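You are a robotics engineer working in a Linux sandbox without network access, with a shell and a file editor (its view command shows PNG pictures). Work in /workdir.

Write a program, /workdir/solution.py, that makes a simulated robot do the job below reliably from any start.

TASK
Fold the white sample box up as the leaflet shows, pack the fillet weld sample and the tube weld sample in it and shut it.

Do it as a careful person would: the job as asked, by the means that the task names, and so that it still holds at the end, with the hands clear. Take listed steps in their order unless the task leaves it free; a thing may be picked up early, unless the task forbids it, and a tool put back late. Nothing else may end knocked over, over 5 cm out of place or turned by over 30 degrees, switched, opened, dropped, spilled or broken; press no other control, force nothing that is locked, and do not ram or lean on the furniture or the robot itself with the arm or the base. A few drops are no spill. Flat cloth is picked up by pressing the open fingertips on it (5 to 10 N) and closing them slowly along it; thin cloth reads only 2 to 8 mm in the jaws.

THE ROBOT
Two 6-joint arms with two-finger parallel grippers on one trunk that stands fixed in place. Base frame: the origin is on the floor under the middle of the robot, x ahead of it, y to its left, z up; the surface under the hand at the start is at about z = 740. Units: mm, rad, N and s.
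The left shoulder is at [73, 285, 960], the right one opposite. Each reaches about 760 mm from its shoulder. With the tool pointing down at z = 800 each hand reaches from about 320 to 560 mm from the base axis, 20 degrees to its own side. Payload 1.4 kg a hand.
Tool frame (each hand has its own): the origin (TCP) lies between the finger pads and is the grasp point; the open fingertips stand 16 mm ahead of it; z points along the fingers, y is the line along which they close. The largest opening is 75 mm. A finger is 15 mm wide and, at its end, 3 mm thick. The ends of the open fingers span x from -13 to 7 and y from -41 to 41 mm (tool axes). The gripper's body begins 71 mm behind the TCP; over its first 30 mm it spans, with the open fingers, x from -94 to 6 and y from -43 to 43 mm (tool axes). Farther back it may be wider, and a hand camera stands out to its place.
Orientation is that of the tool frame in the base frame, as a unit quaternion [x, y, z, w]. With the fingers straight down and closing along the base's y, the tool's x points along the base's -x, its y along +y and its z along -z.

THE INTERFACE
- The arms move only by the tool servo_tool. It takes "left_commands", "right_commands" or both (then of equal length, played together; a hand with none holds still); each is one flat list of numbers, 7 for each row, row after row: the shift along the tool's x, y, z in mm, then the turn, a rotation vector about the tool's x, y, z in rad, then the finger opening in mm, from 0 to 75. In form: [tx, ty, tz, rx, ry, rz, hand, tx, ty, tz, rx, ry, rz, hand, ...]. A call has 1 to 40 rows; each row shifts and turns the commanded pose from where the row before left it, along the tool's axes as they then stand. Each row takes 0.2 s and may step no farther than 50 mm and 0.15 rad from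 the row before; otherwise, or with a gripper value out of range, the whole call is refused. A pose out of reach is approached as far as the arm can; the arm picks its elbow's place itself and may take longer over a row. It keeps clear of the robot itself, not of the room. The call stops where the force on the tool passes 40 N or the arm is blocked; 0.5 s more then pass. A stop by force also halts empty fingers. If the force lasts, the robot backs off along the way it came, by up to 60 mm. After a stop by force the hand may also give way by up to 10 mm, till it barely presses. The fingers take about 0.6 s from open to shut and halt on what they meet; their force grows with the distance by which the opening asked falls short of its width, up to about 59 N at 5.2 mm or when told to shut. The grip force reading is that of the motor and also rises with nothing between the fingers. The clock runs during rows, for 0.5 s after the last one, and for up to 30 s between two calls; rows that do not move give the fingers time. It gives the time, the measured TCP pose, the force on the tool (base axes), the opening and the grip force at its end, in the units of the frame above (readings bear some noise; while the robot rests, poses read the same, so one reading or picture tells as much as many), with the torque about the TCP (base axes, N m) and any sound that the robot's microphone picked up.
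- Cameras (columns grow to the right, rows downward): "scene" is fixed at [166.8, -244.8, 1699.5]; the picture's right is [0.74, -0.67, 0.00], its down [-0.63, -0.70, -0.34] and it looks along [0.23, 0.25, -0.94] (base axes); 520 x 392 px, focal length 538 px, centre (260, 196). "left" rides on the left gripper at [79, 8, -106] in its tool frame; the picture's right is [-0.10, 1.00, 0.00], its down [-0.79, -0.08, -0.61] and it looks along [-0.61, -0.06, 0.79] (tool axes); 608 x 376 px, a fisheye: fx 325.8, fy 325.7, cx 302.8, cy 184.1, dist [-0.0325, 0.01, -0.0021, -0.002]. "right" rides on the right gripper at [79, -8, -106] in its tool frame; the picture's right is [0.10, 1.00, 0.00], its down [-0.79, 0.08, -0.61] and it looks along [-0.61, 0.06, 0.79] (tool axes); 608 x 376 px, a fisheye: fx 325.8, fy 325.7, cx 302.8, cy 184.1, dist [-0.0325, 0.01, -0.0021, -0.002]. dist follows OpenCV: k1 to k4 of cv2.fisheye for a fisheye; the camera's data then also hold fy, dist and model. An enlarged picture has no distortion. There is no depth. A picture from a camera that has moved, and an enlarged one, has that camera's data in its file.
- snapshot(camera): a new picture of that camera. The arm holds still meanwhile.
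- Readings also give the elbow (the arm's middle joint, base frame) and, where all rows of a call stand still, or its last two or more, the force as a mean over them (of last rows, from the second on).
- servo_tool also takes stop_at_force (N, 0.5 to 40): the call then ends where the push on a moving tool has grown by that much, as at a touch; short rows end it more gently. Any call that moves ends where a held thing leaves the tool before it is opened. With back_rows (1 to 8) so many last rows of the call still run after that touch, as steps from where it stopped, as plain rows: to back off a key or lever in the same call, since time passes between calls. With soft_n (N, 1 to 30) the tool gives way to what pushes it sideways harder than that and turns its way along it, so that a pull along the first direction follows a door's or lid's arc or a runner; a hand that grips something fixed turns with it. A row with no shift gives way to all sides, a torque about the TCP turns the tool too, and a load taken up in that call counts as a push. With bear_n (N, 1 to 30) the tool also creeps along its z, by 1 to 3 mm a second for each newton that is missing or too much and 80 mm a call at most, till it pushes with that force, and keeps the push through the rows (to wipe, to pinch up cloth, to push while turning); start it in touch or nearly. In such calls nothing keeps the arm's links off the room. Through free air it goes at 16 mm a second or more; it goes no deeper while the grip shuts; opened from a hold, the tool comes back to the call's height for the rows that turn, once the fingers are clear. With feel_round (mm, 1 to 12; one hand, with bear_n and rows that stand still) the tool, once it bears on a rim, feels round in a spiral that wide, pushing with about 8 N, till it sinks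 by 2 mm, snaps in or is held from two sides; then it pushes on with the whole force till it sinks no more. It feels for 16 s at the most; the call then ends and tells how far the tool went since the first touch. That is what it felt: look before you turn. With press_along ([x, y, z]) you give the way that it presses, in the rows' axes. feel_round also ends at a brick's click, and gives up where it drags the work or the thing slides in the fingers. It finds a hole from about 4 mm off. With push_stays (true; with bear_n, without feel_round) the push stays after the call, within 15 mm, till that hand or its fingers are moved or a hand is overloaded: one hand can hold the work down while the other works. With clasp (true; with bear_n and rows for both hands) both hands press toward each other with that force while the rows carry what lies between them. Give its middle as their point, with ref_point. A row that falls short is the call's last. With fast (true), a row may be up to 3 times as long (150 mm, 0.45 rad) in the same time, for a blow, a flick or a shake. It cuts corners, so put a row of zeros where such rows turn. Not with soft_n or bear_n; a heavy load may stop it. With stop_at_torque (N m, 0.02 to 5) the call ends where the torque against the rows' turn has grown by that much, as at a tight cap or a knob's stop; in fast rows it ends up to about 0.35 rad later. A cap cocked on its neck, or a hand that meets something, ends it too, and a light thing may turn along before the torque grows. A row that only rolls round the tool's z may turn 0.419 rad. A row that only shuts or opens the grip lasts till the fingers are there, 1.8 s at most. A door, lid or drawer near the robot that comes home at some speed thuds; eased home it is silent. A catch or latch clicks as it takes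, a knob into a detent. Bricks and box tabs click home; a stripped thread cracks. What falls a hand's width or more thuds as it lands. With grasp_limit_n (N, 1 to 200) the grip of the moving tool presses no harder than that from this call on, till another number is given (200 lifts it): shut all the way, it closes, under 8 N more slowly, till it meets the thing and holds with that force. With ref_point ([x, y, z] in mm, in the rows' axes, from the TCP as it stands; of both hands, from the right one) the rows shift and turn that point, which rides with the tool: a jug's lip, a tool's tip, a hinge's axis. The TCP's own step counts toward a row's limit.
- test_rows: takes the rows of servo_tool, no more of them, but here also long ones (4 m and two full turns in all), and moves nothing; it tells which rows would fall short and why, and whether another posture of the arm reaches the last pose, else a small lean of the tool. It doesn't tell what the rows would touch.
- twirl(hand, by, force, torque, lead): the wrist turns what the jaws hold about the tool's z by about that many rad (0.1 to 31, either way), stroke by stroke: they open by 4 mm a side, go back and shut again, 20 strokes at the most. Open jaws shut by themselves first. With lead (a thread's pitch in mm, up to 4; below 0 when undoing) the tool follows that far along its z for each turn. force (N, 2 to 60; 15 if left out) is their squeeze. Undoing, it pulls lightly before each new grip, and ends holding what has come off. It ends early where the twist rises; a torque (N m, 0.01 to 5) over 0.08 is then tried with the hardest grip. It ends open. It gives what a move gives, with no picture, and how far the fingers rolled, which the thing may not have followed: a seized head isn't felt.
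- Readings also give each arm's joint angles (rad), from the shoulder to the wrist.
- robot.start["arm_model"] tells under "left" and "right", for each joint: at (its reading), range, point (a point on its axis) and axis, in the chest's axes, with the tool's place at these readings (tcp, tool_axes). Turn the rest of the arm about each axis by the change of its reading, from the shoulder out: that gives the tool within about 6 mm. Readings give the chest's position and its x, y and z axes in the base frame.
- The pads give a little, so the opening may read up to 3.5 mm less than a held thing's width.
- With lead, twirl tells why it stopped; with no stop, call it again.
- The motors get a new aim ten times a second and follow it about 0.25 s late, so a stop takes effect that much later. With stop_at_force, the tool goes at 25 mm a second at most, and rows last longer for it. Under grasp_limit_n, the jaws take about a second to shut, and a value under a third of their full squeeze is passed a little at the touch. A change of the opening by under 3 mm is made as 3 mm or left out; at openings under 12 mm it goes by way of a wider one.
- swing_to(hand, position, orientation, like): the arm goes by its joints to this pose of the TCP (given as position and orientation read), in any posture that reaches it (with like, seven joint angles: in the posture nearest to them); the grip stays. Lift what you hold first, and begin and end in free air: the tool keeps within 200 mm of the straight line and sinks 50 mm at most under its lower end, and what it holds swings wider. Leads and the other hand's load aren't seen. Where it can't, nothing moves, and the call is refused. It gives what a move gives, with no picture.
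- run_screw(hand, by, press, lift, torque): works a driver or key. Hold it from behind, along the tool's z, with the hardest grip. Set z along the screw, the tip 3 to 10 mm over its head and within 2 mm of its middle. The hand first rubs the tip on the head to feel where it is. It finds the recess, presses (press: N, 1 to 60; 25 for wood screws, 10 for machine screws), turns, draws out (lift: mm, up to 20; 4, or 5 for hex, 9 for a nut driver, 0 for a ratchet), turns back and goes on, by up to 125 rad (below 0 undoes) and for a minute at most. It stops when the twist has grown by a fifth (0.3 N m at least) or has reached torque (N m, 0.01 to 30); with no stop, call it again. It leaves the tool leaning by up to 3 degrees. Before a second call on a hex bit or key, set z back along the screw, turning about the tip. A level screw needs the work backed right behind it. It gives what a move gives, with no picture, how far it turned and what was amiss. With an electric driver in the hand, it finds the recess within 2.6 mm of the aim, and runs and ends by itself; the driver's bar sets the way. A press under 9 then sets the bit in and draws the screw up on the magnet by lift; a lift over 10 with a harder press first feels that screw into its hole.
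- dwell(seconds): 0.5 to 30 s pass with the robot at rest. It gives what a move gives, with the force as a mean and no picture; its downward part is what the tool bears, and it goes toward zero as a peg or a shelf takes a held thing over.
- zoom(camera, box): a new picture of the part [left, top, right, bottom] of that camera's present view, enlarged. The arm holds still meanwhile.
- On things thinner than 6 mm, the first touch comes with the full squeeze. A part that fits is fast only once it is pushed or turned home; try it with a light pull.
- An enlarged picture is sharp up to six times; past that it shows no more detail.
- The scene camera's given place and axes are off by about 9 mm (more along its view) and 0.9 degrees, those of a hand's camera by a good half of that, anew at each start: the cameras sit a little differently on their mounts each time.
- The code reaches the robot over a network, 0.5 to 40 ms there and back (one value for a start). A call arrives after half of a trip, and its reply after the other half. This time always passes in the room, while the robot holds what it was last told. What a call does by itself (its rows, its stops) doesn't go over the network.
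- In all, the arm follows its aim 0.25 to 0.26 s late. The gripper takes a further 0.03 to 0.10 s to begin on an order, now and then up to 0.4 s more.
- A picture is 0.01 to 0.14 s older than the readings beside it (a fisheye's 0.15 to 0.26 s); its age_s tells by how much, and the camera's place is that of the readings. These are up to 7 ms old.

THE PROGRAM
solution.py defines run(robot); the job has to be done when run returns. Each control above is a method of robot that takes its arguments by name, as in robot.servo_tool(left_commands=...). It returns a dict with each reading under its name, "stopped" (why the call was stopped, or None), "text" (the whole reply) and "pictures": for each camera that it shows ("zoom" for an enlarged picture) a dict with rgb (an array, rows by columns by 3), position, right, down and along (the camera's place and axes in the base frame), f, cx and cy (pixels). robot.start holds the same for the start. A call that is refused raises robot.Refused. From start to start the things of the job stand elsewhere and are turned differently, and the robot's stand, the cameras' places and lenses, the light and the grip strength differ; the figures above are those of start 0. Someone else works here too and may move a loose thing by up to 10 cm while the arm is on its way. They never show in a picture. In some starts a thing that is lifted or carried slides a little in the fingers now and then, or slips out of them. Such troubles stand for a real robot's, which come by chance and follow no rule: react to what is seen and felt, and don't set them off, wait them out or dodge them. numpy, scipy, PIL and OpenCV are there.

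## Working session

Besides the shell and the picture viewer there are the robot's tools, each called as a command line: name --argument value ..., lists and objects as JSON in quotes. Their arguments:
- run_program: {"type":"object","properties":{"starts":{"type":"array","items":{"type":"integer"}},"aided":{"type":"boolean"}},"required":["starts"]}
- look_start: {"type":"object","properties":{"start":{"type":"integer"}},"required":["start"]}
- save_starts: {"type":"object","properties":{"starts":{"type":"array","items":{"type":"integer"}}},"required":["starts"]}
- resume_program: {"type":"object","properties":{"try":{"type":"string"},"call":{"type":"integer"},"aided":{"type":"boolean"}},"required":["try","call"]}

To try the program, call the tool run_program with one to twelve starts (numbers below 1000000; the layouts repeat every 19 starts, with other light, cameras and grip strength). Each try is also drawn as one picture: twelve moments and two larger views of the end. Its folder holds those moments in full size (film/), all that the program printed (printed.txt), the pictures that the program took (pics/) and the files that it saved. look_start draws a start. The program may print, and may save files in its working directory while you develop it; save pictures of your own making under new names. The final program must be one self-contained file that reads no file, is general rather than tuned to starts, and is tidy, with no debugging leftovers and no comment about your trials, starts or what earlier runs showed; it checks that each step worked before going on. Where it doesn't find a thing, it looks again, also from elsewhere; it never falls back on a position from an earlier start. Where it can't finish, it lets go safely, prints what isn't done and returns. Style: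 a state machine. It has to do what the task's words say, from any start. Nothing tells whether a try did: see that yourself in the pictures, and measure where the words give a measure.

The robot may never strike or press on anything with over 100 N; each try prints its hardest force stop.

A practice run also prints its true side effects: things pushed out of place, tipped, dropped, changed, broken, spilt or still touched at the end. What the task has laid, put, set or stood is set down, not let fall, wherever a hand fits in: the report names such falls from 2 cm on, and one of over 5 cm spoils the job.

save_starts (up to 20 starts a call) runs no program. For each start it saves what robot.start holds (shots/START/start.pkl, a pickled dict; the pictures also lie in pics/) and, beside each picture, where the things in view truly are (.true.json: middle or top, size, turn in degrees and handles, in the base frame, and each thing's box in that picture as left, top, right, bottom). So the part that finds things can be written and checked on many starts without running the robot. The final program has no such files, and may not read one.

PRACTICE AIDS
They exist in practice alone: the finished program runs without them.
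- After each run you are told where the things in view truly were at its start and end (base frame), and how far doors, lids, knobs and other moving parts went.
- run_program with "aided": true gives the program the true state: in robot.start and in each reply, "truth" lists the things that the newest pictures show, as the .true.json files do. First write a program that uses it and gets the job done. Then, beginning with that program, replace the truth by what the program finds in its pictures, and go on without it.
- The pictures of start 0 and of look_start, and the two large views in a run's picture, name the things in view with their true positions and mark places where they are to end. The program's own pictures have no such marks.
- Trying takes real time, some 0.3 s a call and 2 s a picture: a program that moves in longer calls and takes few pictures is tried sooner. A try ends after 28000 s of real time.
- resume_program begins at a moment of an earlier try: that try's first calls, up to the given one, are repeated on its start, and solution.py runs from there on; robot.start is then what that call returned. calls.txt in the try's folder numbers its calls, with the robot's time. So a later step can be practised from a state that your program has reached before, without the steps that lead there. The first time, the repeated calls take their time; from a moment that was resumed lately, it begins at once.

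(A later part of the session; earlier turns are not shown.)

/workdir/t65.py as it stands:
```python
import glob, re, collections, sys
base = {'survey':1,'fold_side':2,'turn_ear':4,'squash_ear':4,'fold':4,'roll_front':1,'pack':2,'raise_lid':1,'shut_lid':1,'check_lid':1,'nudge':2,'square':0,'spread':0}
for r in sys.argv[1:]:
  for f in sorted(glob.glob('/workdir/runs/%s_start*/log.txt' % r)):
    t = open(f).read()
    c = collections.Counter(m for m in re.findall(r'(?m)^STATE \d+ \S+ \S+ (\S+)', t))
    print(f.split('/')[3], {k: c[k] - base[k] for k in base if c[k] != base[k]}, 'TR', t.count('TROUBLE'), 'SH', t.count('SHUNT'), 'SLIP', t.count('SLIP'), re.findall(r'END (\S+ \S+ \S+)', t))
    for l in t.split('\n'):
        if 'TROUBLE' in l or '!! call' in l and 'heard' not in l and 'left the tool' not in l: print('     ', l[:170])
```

run_program --starts '[82,83,84,85,86,87,88,89,90,91]' --aided true

```text
start 82: the program ran to its end; ended at 1142 s after 669 calls; force stops 0; side effects: none; picture: runs/136_start82/film.png
truly, at the start (base frame, mm): white sample box middle [429.0, -124.0, 741.0], turned -33.0 degrees; fillet weld sample middle [257.0, -386.0, 749.0], turned -132.0 degrees; white sample box inside top [430.0, -122.0, 743.0], turned -33.0 degrees; tube weld sample middle [350.0, -452.0, 751.0], turned -60.0 degrees; white sample box left lid wing middle [468.0, 112.0, 741.0], turned to 0.0 degrees (shut 90.0, open 0.0); white sample box left back ear middle [398.0, 24.0, 741.0], turned to 0.0 degrees (shut 90.0, open 0.0); white sample box lid flap middle [600.0, 143.0, 741.0], turned to 0.0 degrees (shut 90.0, open 0.0); white sample box lid middle [545.0, 58.0, 741.0], turned to 0.0 degrees (shut 90.0, open 0.0); white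 sample box inner wall middle [334.0, -271.0, 741.0], turned to -0.0 degrees (shut 90.0, open 0.0)
truly, at the end (base frame, mm): white sample box middle [422.0, -178.0, 741.0], turned -2.0 degrees; white sample box wall top middle [420.0, -256.0, 800.0], turned to 84.3 degrees (shut 90.0, open 0.0); white sample box front wall middle [419.0, -260.0, 771.0], turned to 89.5 degrees (shut 90.0, open 0.0); white sample box inner wall middle [420.0, -252.0, 771.0], turned to 95.0 degrees (shut 90.0, open 0.0); white sample box lid flap middle [420.0, -248.0, 769.0], turned to 85.3 degrees (shut 90.0, open 0.0); white sample box left side middle [346.0, -175.0, 771.0], turned to 89.7 degrees (shut 90.0, open 0.0); white sample box left lid wing middle [350.0, -171.0, 774.0], turned to 89.3 degrees (shut 90.0, open 0.0); white sample box lid middle [423.0, -171.0, 796.0], turned to 94.5 degrees (shut 90.0, open 0.0); white sample box right side middle [498.0, -181.0, 771.0], turned to 91.2 degrees (shut 90.0, open 0.0); white sample box back wall middle [425.0, -95.0, 771.0], turned to 88.0 degrees (shut 90.0, open 0.0); leaflet middle [668.0, -362.0, 873.0], turned -148.0 degrees
truly, parts that move: white sample box left lid wing turns from 90 (shut) to 0 (open) degrees: 0 at the start, -0.1 to 172 on the way, 89.3 at the end; white sample box left back ear turns from 90 (shut) to 0 (open) degrees: 0 at the start, -37.3 to 172 on the way, 89.6 at the end; white sample box lid flap turns from 90 (shut) to 0 (open) degrees: 0 at the start, 0 to 140.6 on the way, 85.3 at the end; white sample box lid turns from 90 (shut) to 0 (open) degrees: 0 at the start, -0.2 to 94.5 on the way, 94.5 at the end; white sample box inner wall turns from 90 (shut) to 0 (open) degrees: -0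 at the start, -0 to 111.9 on the way, 95 at the end; white sample box wall top turns from 90 (shut) to 0 (open) degrees: -0 at the start, -0.1 to 98 on the way, 84.3 at the end; white sample box front wall turns from 90 (shut) to 0 (open) degrees: -0 at the start, -0.3 to 90.5 on the way, 89.5 at the end; white sample box left front ear turns from 90 (shut) to 0 (open) degrees: -0 at the start, -45.5 to 172 on the way, 89.6 at the end

start 83: the program ran to its end; ended at 1259 s after 715 calls; force stops 1, the hardest at 40 N; side effects: none; picture: runs/136_start83/film.png
truly, at the start (base frame, mm): white sample box middle [388.0, 127.0, 741.0], turned -6.0 degrees; fillet weld sample middle [502.0, -119.0, 749.0], turned -79.0 degrees; white sample box inside top [388.0, 129.0, 743.0], turned -6.0 degrees; tube weld sample middle [623.0, -99.0, 751.0], turned 14.0 degrees; white sample box back wall middle [399.0, 237.0, 741.0], turned to -0.0 degrees (shut 90.0, open 0.0); white sample box left back ear middle [294.0, 244.0, 741.0], turned to 0.0 degrees (shut 90.0, open 0.0); white sample box left side middle [283.0, 137.0, 741.0], turned to -0.0 degrees (shut 90.0, open 0.0); white sample box left front ear middle [272.0, 30.0, 741.0], turned to -0.0 degrees (shut 90.0, open 0.0); white sample box right back ear middle [504.0, 223.0, 741.0], turned to 0.0 degrees (shut 90.0, open 0.0); white sample box right side middle [493.0, 116.0, 741.0], turned to -0.0 degrees (shut 90.0, open 0.0); white sample box inner wall middle [371.0, -47.0, 741.0], turned to -0.0 degrees (shut 90.0, open 0.0); white sample box lid middle [410.0, 342.0, 741.0], turned to 0.0 degrees (shut 90.0, open 0.0); white sample box wall top middle [374.0, -16.0, 741.0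], turned to -0.0 degrees (shut 90.0, open 0.0); white sample box left lid wing middle [316.0, 355.0, 741.0], turned to 0.0 degrees (shut 90.0, open 0.0); white sample box front wall middle [377.0, 17.0, 741.0], turned to -0.0 degrees (shut 90.0, open 0.0); white sample box right lid wing middle [504.0, 336.0, 741.0], turned to 0.0 degrees (shut 90.0, open 0.0)
truly, at the end (base frame, mm): white sample box wall top middle [369.0, -206.0, 800.0], turned to 86.3 degrees (shut 90.0, open 0.0); white sample box front wall middle [369.0, -209.0, 771.0], turned to 89.5 degrees (shut 90.0, open 0.0); white sample box inner wall middle [369.0, -202.0, 771.0], turned to 92.9 degrees (shut 90.0, open 0.0); white sample box lid flap middle [370.0, -198.0, 770.0], turned to 85.8 degrees (shut 90.0, open 0.0); white sample box left side middle [295.0, -126.0, 771.0], turned to 89.6 degrees (shut 90.0, open 0.0); white sample box left lid wing middle [299.0, -121.0, 774.0], turned to 89.4 degrees (shut 90.0, open 0.0); white sample box lid middle [372.0, -121.0, 797.0], turned to 94.1 degrees (shut 90.0, open 0.0); white sample box right side middle [447.0, -130.0, 771.0], turned to 91.3 degrees (shut 90.0, open 0.0); white sample box back wall middle [374.0, -45.0, 771.0], turned to 87.9 degrees (shut 90.0, open 0.0); large ball finial middle [496.0, 670.0, 766.0], turned -90.0 degrees
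truly, parts that move: white sample box back wall turns from 90 (shut) to 0 (open) degrees: -0 at the start, -1.8 to 90.5 on the way, 87.9 at the end; white sample box left back ear turns from 90 (shut) to 0 (open) degrees: 0 at the start, -35.9 to 172 on the way, 89.7 at the end; white sample box left side turns from 90 (shut) to 0 (open) degrees: -0 at the start, -0 to 151 on the way, 89.6 at the end; white sample box left front ear turns from 90 (shut) to 0 (open) degrees: -0 at the start, -44.8 to 172 on the way, 89.6 at the end; white sample box right back ear turns from 90 (shut) to 0 (open) degrees: 0 at the start, -72.1 to 172 on the way, 89.9 at the end; white sample box right side turns from 90 (shut) to 0 (open) degrees: -0 at the start, -0 to 159.4 on the way, 91.3 at the end; white sample box inner wall turns from 90 (shut) to 0 (open) degrees: -0 at the start, -0 to 112.8 on the way, 92.9 at the end; white sample box lid turns from 90 (shut) to 0 (open) degrees: 0 at the start, -0.6 to 94.1 on the way, 94.1 at the end

start 84: the program ran to its end; ended at 1179 s after 663 calls; force stops 0; side effects: none; picture: runs/136_start84/film.png
truly, at the start (base frame, mm): white sample box middle [446.0, 154.0, 741.0], turned -10.0 degrees; fillet weld sample middle [326.0, -121.0, 749.0], turned 7.0 degrees; white sample box inside top [446.0, 156.0, 743.0], turned -10.0 degrees; tube weld sample middle [582.0, -92.0, 751.0], turned -48.0 degrees; white sample box left side middle [341.0, 172.0, 741.0], turned to -0.0 degrees (shut 90.0, open 0.0); white sample box left front ear middle [323.0, 66.0, 741.0], turned to -0.0 degrees (shut 90.0, open 0.0); white sample box inner wall middle [415.0, -18.0, 741.0], turned to -0.0 degrees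 (shut 90.0, open 0.0); white sample box left back ear middle [360.0, 278.0, 741.0], turned to 0.0 degrees (shut 90.0, open 0.0); white sample box wall top middle [421.0, 13.0, 741.0], turned to -0.0 degrees (shut 90.0, open 0.0); white sample box front wall middle [427.0, 45.0, 741.0], turned to -0.0 degrees (shut 90.0, open 0.0); white sample box back wall middle [465.0, 263.0, 741.0], turned to -0.0 degrees (shut 90.0, open 0.0); white sample box left lid wing middle [390.0, 387.0, 741.0], turned to 0.0 degrees (shut 90.0, open 0.0); white sample box right front ear middle [531.0, 30.0, 741.0], turned to -0.0 degrees (shut 90.0, open 0.0); white sample box right side middle [550.0, 136.0, 741.0], turned to -0.0 degrees (shut 90.0, open 0.0); white sample box lid middle [483.0, 367.0, 741.0], turned to 0.0 degrees (shut 90.0, open 0.0); white sample box right back ear middle [568.0, 242.0, 741.0], turned to 0.0 degrees (shut 90.0, open 0.0)
truly, at the end (base frame, mm): white sample box wall top middle [405.0, -230.0, 800.0], turned to 81.7 degrees (shut 90.0, open 0.0); white sample box front wall middle [405.0, -233.0, 771.0], turned to 89.6 degrees (shut 90.0, open 0.0); white sample box lid flap middle [405.0, -222.0, 775.0], turned to 87.5 degrees (shut 90.0, open 0.0); white sample box inner wall middle [405.0, -226.0, 772.0], turned to 97.5 degrees (shut 90.0, open 0.0); white sample box left lid wing middle [332.0, -149.0, 777.0], turned to 89.3 degrees (shut 90.0, open 0.0); white sample box left side middle [328.0, -152.0, 771.0], turned to 91.3 degrees (shut 90.0, open 0.0); white sample box lid middle [404.0, -144.0, 799.0], turned to 92.3 degrees (shut 90.0, open 0.0); white sample box right side middle [481.0, -150.0, 771.0], turned to 89.4 degrees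 (shut 90.0, open 0.0); white sample box back wall middle [403.0, -69.0, 771.0], turned to 87.8 degrees (shut 90.0, open 0.0); large ball finial middle [446.0, 620.0, 766.0], turned -90.0 degrees; small ball finial middle [516.0, 620.0, 760.0], turned -90.0 degrees; large ball finial middle [446.0, 690.0, 766.0], turned -90.0 degrees
truly, parts that move: white sample box left side turns from 90 (shut) to 0 (open) degrees: -0 at the start, -0 to 160.8 on the way, 91.3 at the end; white sample box left front ear turns from 90 (shut) to 0 (open) degrees: -0 at the start, -77 to 172 on the way, 89.6 at the end; white sample box inner wall turns from 90 (shut) to 0 (open) degrees: -0 at the start, -0 to 114.9 on the way, 97.5 at the end; white sample box left back ear turns from 90 (shut) to 0 (open) degrees: 0 at the start, -73 to 172 on the way, 90 at the end; white sample box wall top turns from 90 (shut) to 0 (open) degrees: -0 at the start, -0.2 to 98.2 on the way, 81.7 at the end; white sample box front wall turns from 90 (shut) to 0 (open) degrees: -0 at the start, -1.4 to 90.6 on the way, 89.6 at the end; white sample box back wall turns from 90 (shut) to 0 (open) degrees: -0 at the start, -0.8 to 90.5 on the way, 87.8 at the end; white sample box left lid wing turns from 90 (shut) to 0 (open) degrees: 0 at the start, 0 to 172 on the way, 89.3 at the end

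start 85: the program ran to its end; ended at 1504 s after 828 calls; force stops 2, the hardest at 40 N; side effects: none; picture: runs/136_start85/film.png
truly, at the start (base frame, mm): white sample box middle [389.0, 110.0, 741.0], turned -13.0 degrees; fillet weld sample middle [457.0, -309.0, 749.0], turned 82.0 degrees; white sample box inside top [389.0, 112.0, 743.0], turned -13.0 degrees; tube weld sample middle [314.0, -231.0, 751.0], turned -67.0 degrees; white sample box left side middle [286.0, 135.0, 741.0], turned to -0.0 degrees (shut 90.0, open 0.0); white sample box left front ear middle [261.0, 30.0, 741.0], turned to -0.0 degrees (shut 90.0, open 0.0); white sample box front wall middle [363.0, 3.0, 741.0], turned to -0.0 degrees (shut 90.0, open 0.0); white sample box wall top middle [356.0, -29.0, 741.0], turned to -0.0 degrees (shut 90.0, open 0.0); white sample box inner wall middle [348.0, -60.0, 741.0], turned to -0.0 degrees (shut 90.0, open 0.0); white sample box left back ear middle [311.0, 239.0, 741.0], turned to 0.0 degrees (shut 90.0, open 0.0); white sample box back wall middle [414.0, 218.0, 741.0], turned to -0.0 degrees (shut 90.0, open 0.0); white sample box right side middle [492.0, 86.0, 741.0], turned to -0.0 degrees (shut 90.0, open 0.0); white sample box right front ear middle [467.0, -19.0, 741.0], turned to -0.0 degrees (shut 90.0, open 0.0); white sample box right back ear middle [516.0, 191.0, 741.0], turned to 0.0 degrees (shut 90.0, open 0.0); white sample box lid middle [439.0, 321.0, 741.0], turned to 0.0 degrees (shut 90.0, open 0.0); white sample box left lid wing middle [348.0, 346.0, 741.0], turned to 0.0 degrees (shut 90.0, open 0.0)
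truly, at the end (base frame, mm): white sample box wall top middle [391.0, -230.0, 800.0], turned to 83.1 degrees (shut 90.0, open 0.0); white sample box front wall middle [391.0, -233.0, 771.0], turned to 89.6 degrees (shut 90.0, open 0.0); white sample box inner wall middle [391.0, -226.0, 772.0], turned to 96.2 degrees (shut 90.0, open 0.0); white sample box lid flap middle [391.0, -222.0, 771.0], turned to 86.5 degrees (shut 90.0, open 0.0); white sample box left side middle [313.0, -152.0, 771.0], turned to 89.6 degrees (shut 90.0, open 0.0); white sample box left lid wing middle [318.0, -148.0, 775.0], turned to 89.4 degrees (shut 90.0, open 0.0); white sample box lid middle [390.0, -145.0, 797.0], turned to 93.4 degrees (shut 90.0, open 0.0); white sample box right side middle [467.0, -151.0, 771.0], turned to 89.6 degrees (shut 90.0, open 0.0); large ball finial middle [396.0, 570.0, 766.0], turned -90.0 degrees; white sample box back wall middle [389.0, -69.0, 771.0], turned to 88.0 degrees (shut 90.0, open 0.0); small ball finial middle [466.0, 570.0, 760.0], turned -90.0 degrees; large ball finial middle [396.0, 640.0, 766.0], turned -90.0 degrees; small ball finial middle [466.0, 640.0, 760.0], turned -90.0 degrees; small ball finial middle [531.0, 605.0, 760.0], turned -90.0 degrees
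truly, parts that move: white sample box left side turns from 90 (shut) to 0 (open) degrees: -0 at the start, -0 to 150 on the way, 89.6 at the end; white sample box left front ear turns from 90 (shut) to 0 (open) degrees: -0 at the start, -41 to 172 on the way, 89.6 at the end; white sample box front wall turns from 90 (shut) to 0 (open) degrees: -0 at the start, -1.7 to 90.5 on the way, 89.6 at the end; white sample box wall top turns from 90 (shut) to 0 (open) degrees: -0 at the start, -5.9 to 152.4 on the way, 83.1 at the end; white sample box inner wall turns from 90 (shut) to 0 (open) degrees: -0 at the start, -32.3 to 116.6 on the way, 96.2 at the end; white sample box left back ear turns from 90 (shut) to 0 (open) degrees: 0 at the start, -32.2 to 172 on the way, 91 at the end; white sample box back wall turns from 90 (shut) to 0 (open) degrees: -0 at the start, -1.4 to 90.5 on the way, 88 at the end; white sample box right side turns from 90 (shut) to 0 (open) degrees: -0 at the start, -0 to 160.6 on the way, 89.6 at the end

start 86: the program ran to its end; ended at 1149 s after 630 calls; force stops 0; side effects: none; picture: runs/136_start86/film.png
truly, at the start (base frame, mm): white sample box middle [456.0, 177.0, 741.0], turned 26.0 degrees; fillet weld sample middle [399.0, -90.0, 749.0], turned 151.0 degrees; white sample box inside top [455.0, 178.0, 743.0], turned 26.0 degrees; tube weld sample middle [439.0, -203.0, 751.0], turned -163.0 degrees; white sample box lid flap middle [316.0, 461.0, 741.0], turned to 0.0 degrees (shut 90.0, open 0.0); large ball finial middle [396.0, 670.0, 766.0], turned -90.0 degrees; white sample box lid middle [360.0, 371.0, 741.0], turned to 0.0 degrees (shut 90.0, open 0.0); small ball finial middle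 [466.0, 670.0, 760.0], turned -90.0 degrees; white sample box right lid wing middle [444.0, 415.0, 741.0], turned to 0.0 degrees (shut 90.0, open 0.0); large ball finial middle [396.0, 740.0, 766.0], turned -90.0 degrees; white sample box left lid wing middle [274.0, 332.0, 741.0], turned to 0.0 degrees (shut 90.0, open 0.0); small ball finial middle [466.0, 740.0, 760.0], turned -90.0 degrees; small ball finial middle [531.0, 705.0, 760.0], turned -90.0 degrees; white sample box left front ear middle [408.0, 34.0, 741.0], turned to -0.0 degrees (shut 90.0, open 0.0); white sample box back wall middle [407.0, 276.0, 741.0], turned to -0.0 degrees (shut 90.0, open 0.0); white sample box right back ear middle [503.0, 320.0, 741.0], turned to 0.0 degrees (shut 90.0, open 0.0)
truly, at the end (base frame, mm): white sample box wall top middle [438.0, -179.0, 800.0], turned to 83.0 degrees (shut 90.0, open 0.0); white sample box front wall middle [438.0, -182.0, 771.0], turned to 89.6 degrees (shut 90.0, open 0.0); white sample box inner wall middle [437.0, -175.0, 772.0], turned to 96.2 degrees (shut 90.0, open 0.0); white sample box lid flap middle [437.0, -170.0, 771.0], turned to 86.1 degrees (shut 90.0, open 0.0); white sample box left side middle [350.0, -113.0, 771.0], turned to 90.0 degrees (shut 90.0, open 0.0); white sample box left lid wing middle [354.0, -108.0, 775.0], turned to 90.4 degrees (shut 90.0, open 0.0); white sample box lid middle [424.0, -94.0, 797.0], turned to 93.8 degrees (shut 90.0, open 0.0); white sample box right lid wing middle [496.0, -85.0, 775.0], turned to 89.8 degrees (shut 90.0, open 0.0); white sample box right side middle [501.0, -89.0, 771.0], turned to 90.0 degrees (shut 90.0, open 0.0); white sample box back wall middle [412.0, -20.0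, 771.0], turned to 87.9 degrees (shut 90.0, open 0.0); large ball finial middle [396.0, 670.0, 766.0], turned -90.0 degrees; small ball finial middle [466.0, 670.0, 760.0], turned -90.0 degrees
truly, parts that move: white sample box lid flap turns from 90 (shut) to 0 (open) degrees: 0 at the start, 0 to 139.5 on the way, 86.1 at the end; white sample box lid turns from 90 (shut) to 0 (open) degrees: 0 at the start, -0.5 to 93.8 on the way, 93.8 at the end; white sample box right lid wing turns from 90 (shut) to 0 (open) degrees: 0 at the start, 0 to 172 on the way, 89.8 at the end; white sample box left lid wing turns from 90 (shut) to 0 (open) degrees: 0 at the start, 0 to 172 on the way, 90.4 at the end; white sample box left front ear turns from 90 (shut) to 0 (open) degrees: -0 at the start, -75.2 to 172 on the way, 89.6 at the end; white sample box back wall turns from 90 (shut) to 0 (open) degrees: -0 at the start, -0.1 to 90.5 on the way, 87.9 at the end; white sample box right back ear turns from 90 (shut) to 0 (open) degrees: 0 at the start, -76.1 to 172 on the way, 89.5 at the end; white sample box left back ear turns from 90 (shut) to 0 (open) degrees: 0 at the start, -75.2 to 172 on the way, 89.5 at the end

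start 87: the program ran to its end; ended at 1080 s after 611 calls; force stops 0; side effects: none; picture: runs/136_start87/film.png
truly, at the start (base frame, mm): white sample box middle [522.0, 235.0, 741.0], turned 25.0 degrees; fillet weld sample middle [391.0, -262.0, 749.0], turned -161.0 degrees; white sample box inside top [521.0, 237.0, 743.0], turned 25.0 degrees; tube weld sample middle [490.0, -171.0, 751.0], turned -103.0 degrees; white sample box lid flap middle [387.0, 522.0, 741.0], turned to 0.0 degrees (shut 90.0, open 0.0); large ball finial middle [446.0, 620.0, 766.0], turned -90.0 degrees; white sample box left lid wing middle [343.0, 394.0, 741.0], turned to 0.0 degrees (shut 90.0, open 0.0); white sample box lid middle [430.0, 431.0, 741.0], turned to 0.0 degrees (shut 90.0, open 0.0); large ball finial middle [446.0, 690.0, 766.0], turned -90.0 degrees; small ball finial middle [516.0, 620.0, 760.0], turned -90.0 degrees; white sample box right lid wing middle [514.0, 474.0, 741.0], turned to 0.0 degrees (shut 90.0, open 0.0); small ball finial middle [516.0, 690.0, 760.0], turned -90.0 degrees; white sample box back wall middle [475.0, 336.0, 741.0], turned to -0.0 degrees (shut 90.0, open 0.0); white sample box left back ear middle [381.0, 288.0, 741.0], turned to 0.0 degrees (shut 90.0, open 0.0); small ball finial middle [581.0, 655.0, 760.0], turned -90.0 degrees; white sample box right back ear middle [572.0, 378.0, 741.0], turned to 0.0 degrees (shut 90.0, open 0.0)
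truly, at the end (base frame, mm): white sample box wall top middle [373.0, -202.0, 800.0], turned to 81.9 degrees (shut 90.0, open 0.0); white sample box front wall middle [373.0, -205.0, 771.0], turned to 89.6 degrees (shut 90.0, open 0.0); white sample box inner wall middle [373.0, -198.0, 772.0], turned to 97.3 degrees (shut 90.0, open 0.0); white sample box lid flap middle [374.0, -193.0, 775.0], turned to 87.5 degrees (shut 90.0, open 0.0); white sample box left lid wing middle [304.0, -117.0, 777.0], turned to 90.0 degrees (shut 90.0, open 0.0); white sample box left side middle [299.0, -121.0, 771.0], turned to 89.4 degrees (shut 90.0, open 0.0); white sample box lid middle [376.0, -116.0, 799.0], turned to 92.3 degrees (shut 90.0, open 0.0); white sample box right side middle [452.0, -125.0, 771.0], turned to 89.3 degrees (shut 90.0, open 0.0); white sample box back wall middle [378.0, -41.0, 771.0], turned to 87.8 degrees (shut 90.0, open 0.0); large ball finial middle [446.0, 620.0, 766.0], turned -90.0 degrees; small ball finial middle [516.0, 620.0, 760.0], turned -90.0 degrees; large ball finial middle [446.0, 690.0, 766.0], turned -90.0 degrees
truly, parts that move: white sample box lid flap turns from 90 (shut) to 0 (open) degrees: 0 at the start, 0 to 140.5 on the way, 87.5 at the end; white sample box left lid wing turns from 90 (shut) to 0 (open) degrees: 0 at the start, 0 to 172 on the way, 90 at the end; white sample box lid turns from 90 (shut) to 0 (open) degrees: 0 at the start, -0.1 to 92.3 on the way, 92.3 at the end; white sample box right lid wing turns from 90 (shut) to 0 (open) degrees: 0 at the start, 0 to 172 on the way, 90.6 at the end; white sample box back wall turns from 90 (shut) to 0 (open) degrees: -0 at the start, -0.5 to 90.5 on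 the way, 87.8 at the end; white sample box left back ear turns from 90 (shut) to 0 (open) degrees: 0 at the start, -36.6 to 172 on the way, 89.5 at the end; white sample box right back ear turns from 90 (shut) to 0 (open) degrees: 0 at the start, -32.6 to 172 on the way, 89.7 at the end; white sample box left side turns from 90 (shut) to 0 (open) degrees: -0 at the start, -0 to 151.2 on the way, 89.4 at the end

start 88: the program ran to its end; ended at 1110 s after 631 calls; force stops 0; side effects: none; picture: runs/136_start88/film.png
truly, at the start (base frame, mm): white sample box middle [295.0, 54.0, 741.0], turned 19.0 degrees; fillet weld sample middle [500.0, -217.0, 749.0], turned 67.0 degrees; white sample box inside top [294.0, 56.0, 743.0], turned 19.0 degrees; tube weld sample middle [545.0, -108.0, 751.0], turned -10.0 degrees; white sample box right side middle [395.0, 89.0, 741.0], turned to -0.0 degrees (shut 90.0, open 0.0); white sample box back wall middle [259.0, 159.0, 741.0], turned to -0.0 degrees (shut 90.0, open 0.0); white sample box right back ear middle [359.0, 191.0, 741.0], turned to 0.0 degrees (shut 90.0, open 0.0); white sample box front wall middle [331.0, -50.0, 741.0], turned to -0.0 degrees (shut 90.0, open 0.0); white sample box right front ear middle [430.0, -12.0, 741.0], turned to -0.0 degrees (shut 90.0, open 0.0); white sample box left side middle [195.0, 20.0, 741.0], turned to -0.0 degrees (shut 90.0, open 0.0); white sample box inner wall middle [353.0, -111.0, 741.0], turned to -0.0 degrees (shut 90.0, open 0.0); white sample box wall top middle [342.0, -81.0, 741.0], turned to -0.0 degrees (shut 90.0, open 0.0); white sample box left back ear middle [160.0, 121.0, 741.0], turned to 0.0 degrees (shut 90.0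, open 0.0); white sample box left front ear middle [231.0, -82.0, 741.0], turned to -0.0 degrees (shut 90.0, open 0.0); white sample box lid middle [224.0, 259.0, 741.0], turned to -0.0 degrees (shut 90.0, open 0.0); white sample box right lid wing middle [312.0, 293.0, 741.0], turned to 0.0 degrees (shut 90.0, open 0.0)
truly, at the end (base frame, mm): white sample box wall top middle [407.0, -207.0, 800.0], turned to 83.2 degrees (shut 90.0, open 0.0); white sample box front wall middle [407.0, -211.0, 771.0], turned to 89.6 degrees (shut 90.0, open 0.0); white sample box inner wall middle [407.0, -203.0, 772.0], turned to 96.1 degrees (shut 90.0, open 0.0); white sample box lid flap middle [406.0, -199.0, 769.0], turned to 85.3 degrees (shut 90.0, open 0.0); white sample box left side middle [328.0, -131.0, 771.0], turned to 90.9 degrees (shut 90.0, open 0.0); white sample box left lid wing middle [332.0, -126.0, 774.0], turned to 89.7 degrees (shut 90.0, open 0.0); white sample box lid middle [404.0, -122.0, 796.0], turned to 94.5 degrees (shut 90.0, open 0.0); large ball finial middle [396.0, 570.0, 766.0], turned -90.0 degrees; white sample box right side middle [480.0, -127.0, 771.0], turned to 91.2 degrees (shut 90.0, open 0.0); white sample box back wall middle [402.0, -46.0, 771.0], turned to 88.0 degrees (shut 90.0, open 0.0); small ball finial middle [466.0, 570.0, 760.0], turned -90.0 degrees; large ball finial middle [396.0, 640.0, 766.0], turned -90.0 degrees; small ball finial middle [466.0, 640.0, 760.0], turned -90.0 degrees; small ball finial middle [531.0, 605.0, 760.0], turned -90.0 degrees
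truly, parts that move: white sample box right side turns from 90 (shut) to 0 (open) degrees: -0 at the start, -0 to 160.8 on the way, 91.2 at the end; white sample box back wall turns from 90 (shut) to 0 (open) degrees: -0 at the start, -1.1 to 90.5 on the way, 88 at the end; white sample box right back ear turns from 90 (shut) to 0 (open) degrees: 0 at the start, -77.2 to 172 on the way, 89.6 at the end; white sample box front wall turns from 90 (shut) to 0 (open) degrees: -0 at the start, -0.7 to 90.5 on the way, 89.6 at the end; white sample box right front ear turns from 90 (shut) to 0 (open) degrees: -0 at the start, -77.2 to 172 on the way, 89.6 at the end; white sample box left side turns from 90 (shut) to 0 (open) degrees: -0 at the start, -0 to 150.2 on the way, 90.9 at the end; white sample box inner wall turns from 90 (shut) to 0 (open) degrees: -0 at the start, -0 to 113.7 on the way, 96.1 at the end; white sample box wall top turns from 90 (shut) to 0 (open) degrees: -0 at the start, -0.3 to 97.6 on the way, 83.2 at the end

start 89: the program ran to its end; ended at 1220 s after 682 calls; force stops 0; side effects: none; picture: runs/136_start89/film.png
truly, at the start (base frame, mm): white sample box middle [450.0, 164.0, 741.0], turned -28.0 degrees; fillet weld sample middle [539.0, -214.0, 749.0], turned 129.0 degrees; white sample box inside top [451.0, 166.0, 743.0], turned -28.0 degrees; tube weld sample middle [302.0, -114.0, 751.0], turned 162.0 degrees; white sample box left side middle [357.0, 215.0, 741.0], turned to -0.0 degrees (shut 90.0, open 0.0); white sample box inner wall middle [367.0, 10.0, 741.0], turned to -0.0 degrees (shut 90.0, open 0.0); white sample box left front ear middle [306.0, 120.0, 741.0], turned to -0.0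 degrees (shut 90.0, open 0.0); white sample box wall top middle [382.0, 38.0, 741.0], turned to -0.0 degrees (shut 90.0, open 0.0); white sample box left back ear middle [409.0, 309.0, 741.0], turned to 0.0 degrees (shut 90.0, open 0.0); white sample box front wall middle [397.0, 67.0, 741.0], turned to -0.0 degrees (shut 90.0, open 0.0); white sample box right front ear middle [492.0, 19.0, 741.0], turned to -0.0 degrees (shut 90.0, open 0.0); white sample box back wall middle [503.0, 262.0, 741.0], turned to -0.0 degrees (shut 90.0, open 0.0); white sample box right side middle [543.0, 114.0, 741.0], turned to -0.0 degrees (shut 90.0, open 0.0); white sample box left lid wing middle [472.0, 402.0, 741.0], turned to 0.0 degrees (shut 90.0, open 0.0); white sample box right back ear middle [594.0, 209.0, 741.0], turned to 0.0 degrees (shut 90.0, open 0.0); white sample box lid middle [553.0, 354.0, 741.0], turned to 0.0 degrees (shut 90.0, open 0.0)
truly, at the end (base frame, mm): white sample box wall top middle [398.0, -210.0, 800.0], turned to 82.6 degrees (shut 90.0, open 0.0); white sample box front wall middle [398.0, -214.0, 771.0], turned to 89.6 degrees (shut 90.0, open 0.0); white sample box inner wall middle [398.0, -207.0, 772.0], turned to 96.6 degrees (shut 90.0, open 0.0); white sample box lid flap middle [398.0, -202.0, 773.0], turned to 87.0 degrees (shut 90.0, open 0.0); white sample box left lid wing middle [325.0, -129.0, 776.0], turned to 89.6 degrees (shut 90.0, open 0.0); white sample box left side middle [321.0, -133.0, 771.0], turned to 90.5 degrees (shut 90.0, open 0.0); white sample box lid middle [397.0, -125.0, 798.0], turned to 92.9 degrees (shut 90.0, open 0.0); white sample box right side middle [473.0, -130.0, 771.0], turned to 91.2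 degrees (shut 90.0, open 0.0); white sample box back wall middle [395.0, -49.0, 771.0], turned to 87.9 degrees (shut 90.0, open 0.0); large ball finial middle [446.0, 670.0, 766.0], turned -90.0 degrees
truly, parts that move: white sample box left side turns from 90 (shut) to 0 (open) degrees: -0 at the start, -0 to 160.3 on the way, 90.5 at the end; white sample box inner wall turns from 90 (shut) to 0 (open) degrees: -0 at the start, -0 to 114.4 on the way, 96.6 at the end; white sample box left front ear turns from 90 (shut) to 0 (open) degrees: -0 at the start, -75.2 to 172 on the way, 89.6 at the end; white sample box wall top turns from 90 (shut) to 0 (open) degrees: -0 at the start, -0.2 to 98.1 on the way, 82.6 at the end; white sample box left back ear turns from 90 (shut) to 0 (open) degrees: 0 at the start, -69.5 to 172 on the way, 89.8 at the end; white sample box front wall turns from 90 (shut) to 0 (open) degrees: -0 at the start, -0 to 90.5 on the way, 89.6 at the end; white sample box right front ear turns from 90 (shut) to 0 (open) degrees: -0 at the start, -75.2 to 172 on the way, 89.6 at the end; white sample box back wall turns from 90 (shut) to 0 (open) degrees: -0 at the start, -1.1 to 90.5 on the way, 87.9 at the end

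start 90: the program ran to its end; ended at 1430 s after 774 calls; force stops 0; side effects: none; picture: runs/136_start90/film.png
truly, at the start (base frame, mm): white sample box middle [320.0, 123.0, 741.0], turned 47.0 degrees; fillet weld sample middle [470.0, -144.0, 749.0], turned 115.0 degrees; white sample box inside top [319.0, 124.0, 743.0], turned 47.0 degrees; tube weld sample middle [522.0, -62.0, 751.0], turned 93.0 degrees; white sample box back wall middle [239.0, 198.0, 741.0], turned to -0.0 degrees (shut 90.0, open 0.0); white sample box right side middle [392.0, 200.0, 741.0], turned to -0.0 degrees (shut 90.0, open 0.0); white sample box right back ear middle [313.0, 273.0, 741.0], turned to 0.0 degrees (shut 90.0, open 0.0); white sample box left side middle [249.0, 45.0, 741.0], turned to -0.0 degrees (shut 90.0, open 0.0); white sample box left back ear middle [170.0, 119.0, 741.0], turned to 0.0 degrees (shut 90.0, open 0.0); white sample box front wall middle [402.0, 48.0, 741.0], turned to -0.0 degrees (shut 90.0, open 0.0); white sample box lid middle [162.0, 270.0, 741.0], turned to 0.0 degrees (shut 90.0, open 0.0); white sample box right front ear middle [471.0, 127.0, 741.0], turned to -0.0 degrees (shut 90.0, open 0.0); white sample box wall top middle [425.0, 26.0, 741.0], turned to -0.0 degrees (shut 90.0, open 0.0); white sample box left front ear middle [328.0, -28.0, 741.0], turned to -0.0 degrees (shut 90.0, open 0.0); white sample box right lid wing middle [223.0, 342.0, 741.0], turned to 0.0 degrees (shut 90.0, open 0.0); white sample box left lid wing middle [95.0, 203.0, 741.0], turned to 0.0 degrees (shut 90.0, open 0.0)
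truly, at the end (base frame, mm): white sample box middle [492.0, -84.0, 741.0], turned 25.0 degrees; leaflet middle [454.0, 464.0, 873.0], turned -56.0 degrees; white sample box left front ear middle [482.0, -176.0, 771.0], turned to 86.8 degrees (shut 90.0, open 0.0); white sample box left lid wing middle [425.0, -111.0, 781.0], turned to 89.6 degrees (shut 90.0, open 0.0); white sample box left side middle [422.0, -116.0, 771.0], turned to 89.0 degrees (shut 90.0, open 0.0); white sample box inner wall middle [533.0, -173.0, 797.0], turned to 64.9 degrees (shut 90.0, open 0.0); white sample box wall top middle [544.0, -198.0, 783.0], turned to 52.1 degrees (shut 90.0, open 0.0); white sample box lid flap middle [522.0, -150.0, 783.0], turned to 84.2 degrees (shut 90.0, open 0.0); white sample box front wall middle [535.0, -178.0, 761.0], turned to 40.9 degrees (shut 90.0, open 0.0); white sample box lid middle [489.0, -77.0, 803.0], turned to 89.4 degrees (shut 90.0, open 0.0); white sample box back wall middle [457.0, -9.0, 771.0], turned to 87.6 degrees (shut 90.0, open 0.0); small ball finial middle [-3.0, 591.0, 760.0], turned -45.0 degrees; large ball finial middle [-52.0, 542.0, 766.0], turned -45.0 degrees
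truly, parts that move: white sample box back wall turns from 90 (shut) to 0 (open) degrees: -0 at the start, -1.2 to 90.5 on the way, 87.6 at the end; white sample box right side turns from 90 (shut) to 0 (open) degrees: -0 at the start, -0 to 160.2 on the way, 90.3 at the end; white sample box right back ear turns from 90 (shut) to 0 (open) degrees: 0 at the start, -75.1 to 172 on the way, 90 at the end; white sample box left side turns from 90 (shut) to 0 (open) degrees: -0 at the start, -0 to 150.6 on the way, 89 at the end; white sample box left back ear turns from 90 (shut) to 0 (open) degrees: 0 at the start, -43.3 to 172 on the way, 89.7 at the end; white sample box front wall turns from 90 (shut) to 0 (open) degrees: -0 at the start, -1.6 to 90.5 on the way, 40.9 at the end; white sample box lid turns from 90 (shut) to 0 (open) degrees: 0 at the start, -0.1 to 90.3 on the way, 89.4 at the end; white sample box right front ear turns from 90 (shut) to 0 (open) degrees: -0 at the start, -75.1 to 172 on the way, 86.8 at the end

start 91: the program ran to its end; ended at 1174 s after 646 calls; force stops 0; side effects: none; picture: runs/136_start91/film.png
truly, at the start (base frame, mm): white sample box middle [432.0, 170.0, 741.0], turned -17.0 degrees; fillet weld sample middle [362.0, -130.0, 749.0], turned -110.0 degrees; white sample box inside top [432.0, 172.0, 743.0], turned -17.0 degrees; tube weld sample middle [561.0, -171.0, 751.0], turned 179.0 degrees; white sample box inner wall middle [381.0, 3.0, 741.0], turned to -0.0 degrees (shut 90.0, open 0.0); white sample box wall top middle [390.0, 33.0, 741.0], turned to -0.0 degrees (shut 90.0, open 0.0); white sample box front wall middle [400.0, 64.0, 741.0], turned to -0.0 degrees (shut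 90.0, open 0.0); white sample box left front ear middle [300.0, 98.0, 741.0], turned to -0.0 degrees (shut 90.0, open 0.0); white sample box left lid wing middle [406.0, 408.0, 741.0], turned to 0.0 degrees (shut 90.0, open 0.0); white sample box right front ear middle [502.0, 37.0, 741.0], turned to -0.0 degrees (shut 90.0, open 0.0); white sample box left back ear middle [362.0, 304.0, 741.0], turned to 0.0 degrees (shut 90.0, open 0.0); large ball finial middle [396.0, 670.0, 766.0], turned -90.0 degrees; white sample box lid middle [495.0, 377.0, 741.0], turned to 0.0 degrees (shut 90.0, open 0.0); white sample box lid flap middle [524.0, 473.0, 741.0], turned to 0.0 degrees (shut 90.0, open 0.0); small ball finial middle [466.0, 670.0, 760.0], turned -90.0 degrees; white sample box left side middle [331.0, 201.0, 741.0], turned to -0.0 degrees (shut 90.0, open 0.0)
truly, at the end (base frame, mm): white sample box wall top middle [444.0, -178.0, 800.0], turned to 82.2 degrees (shut 90.0, open 0.0); white sample box front wall middle [445.0, -181.0, 771.0], turned to 89.6 degrees (shut 90.0, open 0.0); white sample box inner wall middle [444.0, -174.0, 772.0], turned to 97.0 degrees (shut 90.0, open 0.0); white sample box lid flap middle [443.0, -169.0, 769.0], turned to 85.3 degrees (shut 90.0, open 0.0); white sample box left side middle [355.0, -114.0, 771.0], turned to 90.1 degrees (shut 90.0, open 0.0); white sample box left lid wing middle [359.0, -108.0, 774.0], turned to 89.7 degrees (shut 90.0, open 0.0); white sample box lid middle [429.0, -93.0, 796.0], turned to 94.5 degrees (shut 90.0, open 0.0); white sample box right side middle [505.0, -87.0, 771.0], turned to 91.1 degrees (shut 90.0, open 0.0); white sample box back wall middle [416.0, -19.0, 771.0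], turned to 88.0 degrees (shut 90.0, open 0.0); large ball finial middle [396.0, 670.0, 766.0], turned -90.0 degrees; small ball finial middle [466.0, 670.0, 760.0], turned -90.0 degrees
truly, parts that move: white sample box inner wall turns from 90 (shut) to 0 (open) degrees: -0 at the start, -0 to 114.6 on the way, 97 at the end; white sample box wall top turns from 90 (shut) to 0 (open) degrees: -0 at the start, -0.3 to 98.1 on the way, 82.2 at the end; white sample box front wall turns from 90 (shut) to 0 (open) degrees: -0 at the start, -0.6 to 90.6 on the way, 89.6 at the end; white sample box left front ear turns from 90 (shut) to 0 (open) degrees: -0 at the start, -50.8 to 172 on the way, 89.6 at the end; white sample box left lid wing turns from 90 (shut) to 0 (open) degrees: 0 at the start, 0 to 172 on the way, 89.7 at the end; white sample box right front ear turns from 90 (shut) to 0 (open) degrees: -0 at the start, -77.4 to 172 on the way, 90 at the end; white sample box left back ear turns from 90 (shut) to 0 (open) degrees: 0 at the start, -41.1 to 172 on the way, 89.5 at the end; white sample box lid turns from 90 (shut) to 0 (open) degrees: 0 at the start, -0.4 to 94.5 on the way, 94.5 at the end
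```

```bash
cd /workdir && python3 t65.py 136 | cut -c1-200; grep -v '  look' runs/136_start90/log.txt | cut -c1-200 | sed -n '/roll_front/,$p'
```

```text
136_start82 {'fold_side': 1, 'turn_ear': 1, 'nudge': -1} TR 0 SH 6 SLIP 0 ['t1141 cpu166 None']
         !! call 205 servo_tool None :: right hand out of reach, approached as far as the arm can: row 1 (row 1: the arm would meet the other arm; short by 4.0 mm and 0.0 rad)
         !! call 416 servo_tool None :: right hand out of reach, approached as far as the arm can: row 1 (row 1: the arm can't take that pose from this posture; short by 0.0 mm
136_start83 {'fold_side': 4, 'pack': 2} TR 0 SH 5 SLIP 0 ['t1258 cpu210 None']
         !! call 498 servo_tool stopped in row 3 (right hand): the force on the tool passed its limit at 40 N (the readings are from after the stop); the commanded pose is now 
136_start84 {'fold_side': 1, 'pack': 1, 'nudge': -1} TR 0 SH 6 SLIP 1 ['t1179 cpu170 None']
136_start85 {'squash_ear': 1, 'fold': 1, 'roll_front': 2} TR 2 SH 7 SLIP 0 ['t1503 cpu248 None']
         !! call 393 servo_tool stopped in row 5 (left hand): the force on the tool passed its limit at 40 N (the readings are from after the stop); the commanded pose is now t
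       TROUBLE 393 the right hand was stopped at its work: stopped in row 5 (left hand): the force on the tool passed its limit at 40 N (the readings are from after the stop); 
         !! call 476 servo_tool stopped in row 2 (left hand): the force on the tool passed its limit at 40 N (the readings are from after the stop); the commanded pose is now t
       TROUBLE 476 the right hand was stopped at its work: stopped in row 2 (left hand): the force on the tool passed its limit at 40 N (the readings are from after the stop); 
136_start86 {'fold_side': 1, 'nudge': -1} TR 0 SH 6 SLIP 0 ['t1148 cpu165 None']
136_start87 {} TR 0 SH 4 SLIP 0 ['t1079 cpu152 None']
136_start88 {'survey': 1, 'fold_side': 1, 'nudge': -1} TR 0 SH 6 SLIP 0 ['t1110 cpu160 None']
136_start89 {'fold_side': 1} TR 0 SH 7 SLIP 0 ['t1220 cpu193 None']
136_start90 {'fold_side': 1, 'squash_ear': 1, 'fold': 3} TR 4 SH 11 SLIP 0 ['t1429 cpu209 None']
       TROUBLE 211 the right hand cannot reach
         !! call 546 servo_tool stopped in row 3 (right hand): the arm was blocked (hand on something outside); the commanded pose is now the measured one :: stopped in row 3 (
       TROUBLE 546 the right hand was stopped at its work: stopped in row 3 (right hand): the arm was blocked (hand on something outside); the commanded pose is now the measure
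         !! call 576 servo_tool stopped in row 3 (right hand): the arm was blocked; the commanded pose is now the measured one :: stopped in row 3 (right hand): the arm was blo
       TROUBLE 576 the right hand was stopped at its work: stopped in row 3 (right hand): the arm was blocked; the commanded pose is now the measured one
         !! call 652 servo_tool stopped in row 3 (left hand): the arm was blocked (hand on something outside); the commanded pose is now the measured one :: stopped in row 3 (l
       TROUBLE 652 the left hand was stopped at its work: stopped in row 3 (left hand): the arm was blocked (hand on something outside); the commanded pose is now the measured 
136_start91 {'fold_side': 1} TR 0 SH 9 SLIP 0 ['t1174 cpu165 None']
STATE 393 t724 cpu97 roll_front
 SHUNT [302.2  91.7  67.8]
  -> box=314,88,742,66,0
 job 415 l z[-4 -1 -9] x[-9  1  4] hold [ 0 52] z[  3   0 -10] 
   !! call 424 servo_tool stopped in row 3 (left hand): the held thing left the tool; the commanded pose is now the measured one :: stopped in row 3 (left hand): the held thing left the tool; the comm
   !! call 429 servo_tool None :: heard: click, click
STATE 432 t816 cpu108 pack
STATE 456 t860 cpu112 pack
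STATE 474 t889 cpu114 fold wing+
 SHUNT [ 450. -140.   30.]
  -> S-=88 fe+=90 fe-=88 F=51 T=50 I=65 box=458,-140,741,32,0
 job 491 l z[ -2   0 -10] x[ 2 10  0] hold [-40 250] z[ 0  5 -8] 
   touch 3.3 off [7 0 1]
   crept [ 0 -1  2]
   under: [ 0  0 -1] w+=11 box=458,-140,742,32,0 | rise 5 [-2 -2  2] w+=90 
   top [ 0 -2  0]  w+=172 box=458,-140,741,32,0
  = w+=90 box=458,-140,742,32,0 | est S-=89 fe+=90 fe-=90 F=90 T=86 I=94 w+=90
STATE 513 t961 cpu124 fold wing-
 SHUNT [ 500. -175.   15.]
  -> S-=89 box=505,-175,741,17,0
 job 535 r z[  2   0 -10] x[ -2 -10   0] hold [ 40 280] z[ 0 -5 -8] 
   touch 3.5 off [-9 -1  1]
   crept [1 0 4]
   !! call 546 servo_tool stopped in row 3 (right hand): the arm was blocked (hand on something outside); the commanded pose is now the measured one :: stopped in row 3 (right hand): the arm was block
 TROUBLE 546 the right hand was stopped at its work: stopped in row 3 (right hand): the arm was blocked (hand on something outside); the commanded pose is now the measured one
  =  | est 
STATE 554 t1039 cpu141 fold wing-
 job 563 r z[  2   0 -10] x[ -2 -10   0] hold [ 40 280] z[ 0 -5 -8] 
   touch 3.3 off [-10  -1   1]
   crept [0 2 2]
   !! call 576 servo_tool stopped in row 3 (right hand): the arm was blocked; the commanded pose is now the measured one :: stopped in row 3 (right hand): the arm was blocked; the commanded pose is no
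 TROUBLE 576 the right hand was stopped at its work: stopped in row 3 (right hand): the arm was blocked; the commanded pose is now the measured one
  = box=506,-176,741,17,0 | est 
STATE 584 t1094 cpu159 fold wing-
 SHUNT [ 529.4 -214.6   25.6]
  -> box=542,-207,741,27,0
 job 605 r z[  2   0 -10] x[ 2 10  0] hold [ 15 280] z[-5 -3 -8] 
   touch 3.3 off [-12  -3   1]
   crept [ 0 -1  5]
   under: [ 0  0 -1] w-=10 box=542,-207,742,27,0 | rise 6 [-2  0  2] w-=86 
   top [ 0 -1  0]  w-=172 box=542,-207,741,27,0
  = w-=90 box=542,-207,742,27,0 | est w-=90
STATE 627 t1190 cpu194 fold flap
 job 641 l z[  0  -2 -10] x[-10   2   0] hold [-35 180] z[ -2   3 -10] 
   touch 3.4 off [ 0 10  1]
   crept [2 0 2]
   !! call 652 servo_tool stopped in row 3 (left hand): the arm was blocked (hand on something outside); the commanded pose is now the measured one :: stopped in row 3 (left hand): the arm was blocked
 TROUBLE 652 the left hand was stopped at its work: stopped in row 3 (left hand): the arm was blocked (hand on something outside); the commanded pose is now the measured one
  =  | est 
STATE 658 t1235 cpu195 fold flap
 job 667 l z[  0  -2 -10] x[-10  -2   0] hold [  0 195] z[ 0  5 -8] 
   touch 4.1 off [0 9 1]
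   crept [2 2 3]
   under: [1 0 0] fl=13 box=542,-207,741,27,0 | rise 5 [ 0 -1  5] fl=89 
   top [  1 -14  -1]  fl=143
  = fl=73 | est fl=75
STATE 688 t1273 cpu197 raise_lid
 SHUNT [ 477.4 -142.2   27.2]
  -> S-=87 I=64 box=506,-144,741,26,0
 SHUNT [464.5 -82.5  26.3]
  -> box=492,-84,741,25,0
 job 716 l z[ 1 -5 -9] x[-10  -1  -1] hold [  0 -78] z[ 3  5 -8] 
   touch 2.5 off [-1 12  1]
   crept [3 0 2]
   under: [1 0 2] S-=91 fe-=91 F=48 T=56 I=66 L=4 fl=76 | rise 0 [1 0 2]  
   top [-2 -4 -2]  fe+=91 fe-=92 L=31 fl=74
  = L=11 fl=73 | est B=3 L=14
STATE 728 t1346 cpu203 shut_lid
 job 740 l z[ 2 -6 -8] x[-10  -1  -2] hold [-25 -78] z[ 3  5 -8] 
   . l tip [ -1.6   2.8 131.6] w 0 miss [ 2  5 -4] felt [ 0 -1 -1] | S-=90 fe+=94 fe-=99 B=90 L=48
   . r tip [ -20.1 -117.4  115. ] w 0 miss [-5  2 -1] felt [-2  0 -1] | fe-=93
   . l tip [ -1.4  -7.9 108.9] w 0 miss [ 1  1 -1] felt [ 0 -1 -2] | L=62
   . r tip [-22.  -55.2  93.7] w 0 miss [-3 -9 -3] felt [-2  1  0] | B=89 L=64 fl=115
   & l tip [ -1.3  -9.6 100.5] w 0 miss [1 0 1] felt [ 0 -1 -1] | B=87 L=71
   & r tip [-22.2 -55.1  81.9] w 0 miss [-3 -9 -3] felt [-2  1  0] | 
   & l tip [ -1.4 -11.9  93.3] w 0 miss [ 1 -1  0] felt [ 0 -1 -2] | L=76 fl=116
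   & r tip [-24.2 -55.6  70.5] w 0 miss [ -1 -10   0] felt [-1  1  0] | 
   & l tip [ -1.4 -14.7  83.8] w 0 miss [ 1 -1 -2] felt [ 0 -2 -2] | L=80 fl=113
   & r tip [-21.9 -60.7  70. ] w 0 miss [ -3 -11  -1] felt [-1  1  1] | 
   . r tip [ -19.4 -114.   113.2] w 0 miss [-5 -1  1] felt [-2  0  0] | fe+=88 fe-=88 F=39 T=52 fl=89
   . l tip [ -2.4 -16.1  66.8] w 0 miss [ 2 -5  8] felt [ 0  0 -1] | be-=90 L=89 fl=85
   . l tip [  2.  -27.6  77.4] w 0 miss [-2  6 -2] felt [0 1 2] | F=41
   . l tip [  0.5 -25.3  75.5] w 0 miss [0 4 0] felt [0 2 1] | 
   . l tip [  0.5 -26.7  64.4] w 0 miss [-1  0 -2] felt [ 0  0 -1] | S+=91 B=88 L=90
   . l tip [  2.  -27.5 124.5] w 0 miss [-2  1 -2] felt [ 0  0 -1] | 
  = be+=90 | est B=93 L=84 w+=88 fl=88
STATE 764 t1415 cpu208 check_lid
END t1429 cpu209 None S+=90 S-=89 be-=90 fe-=87 F=41 T=52 I=65 B=88 L=89 w-=90 fl=84
```

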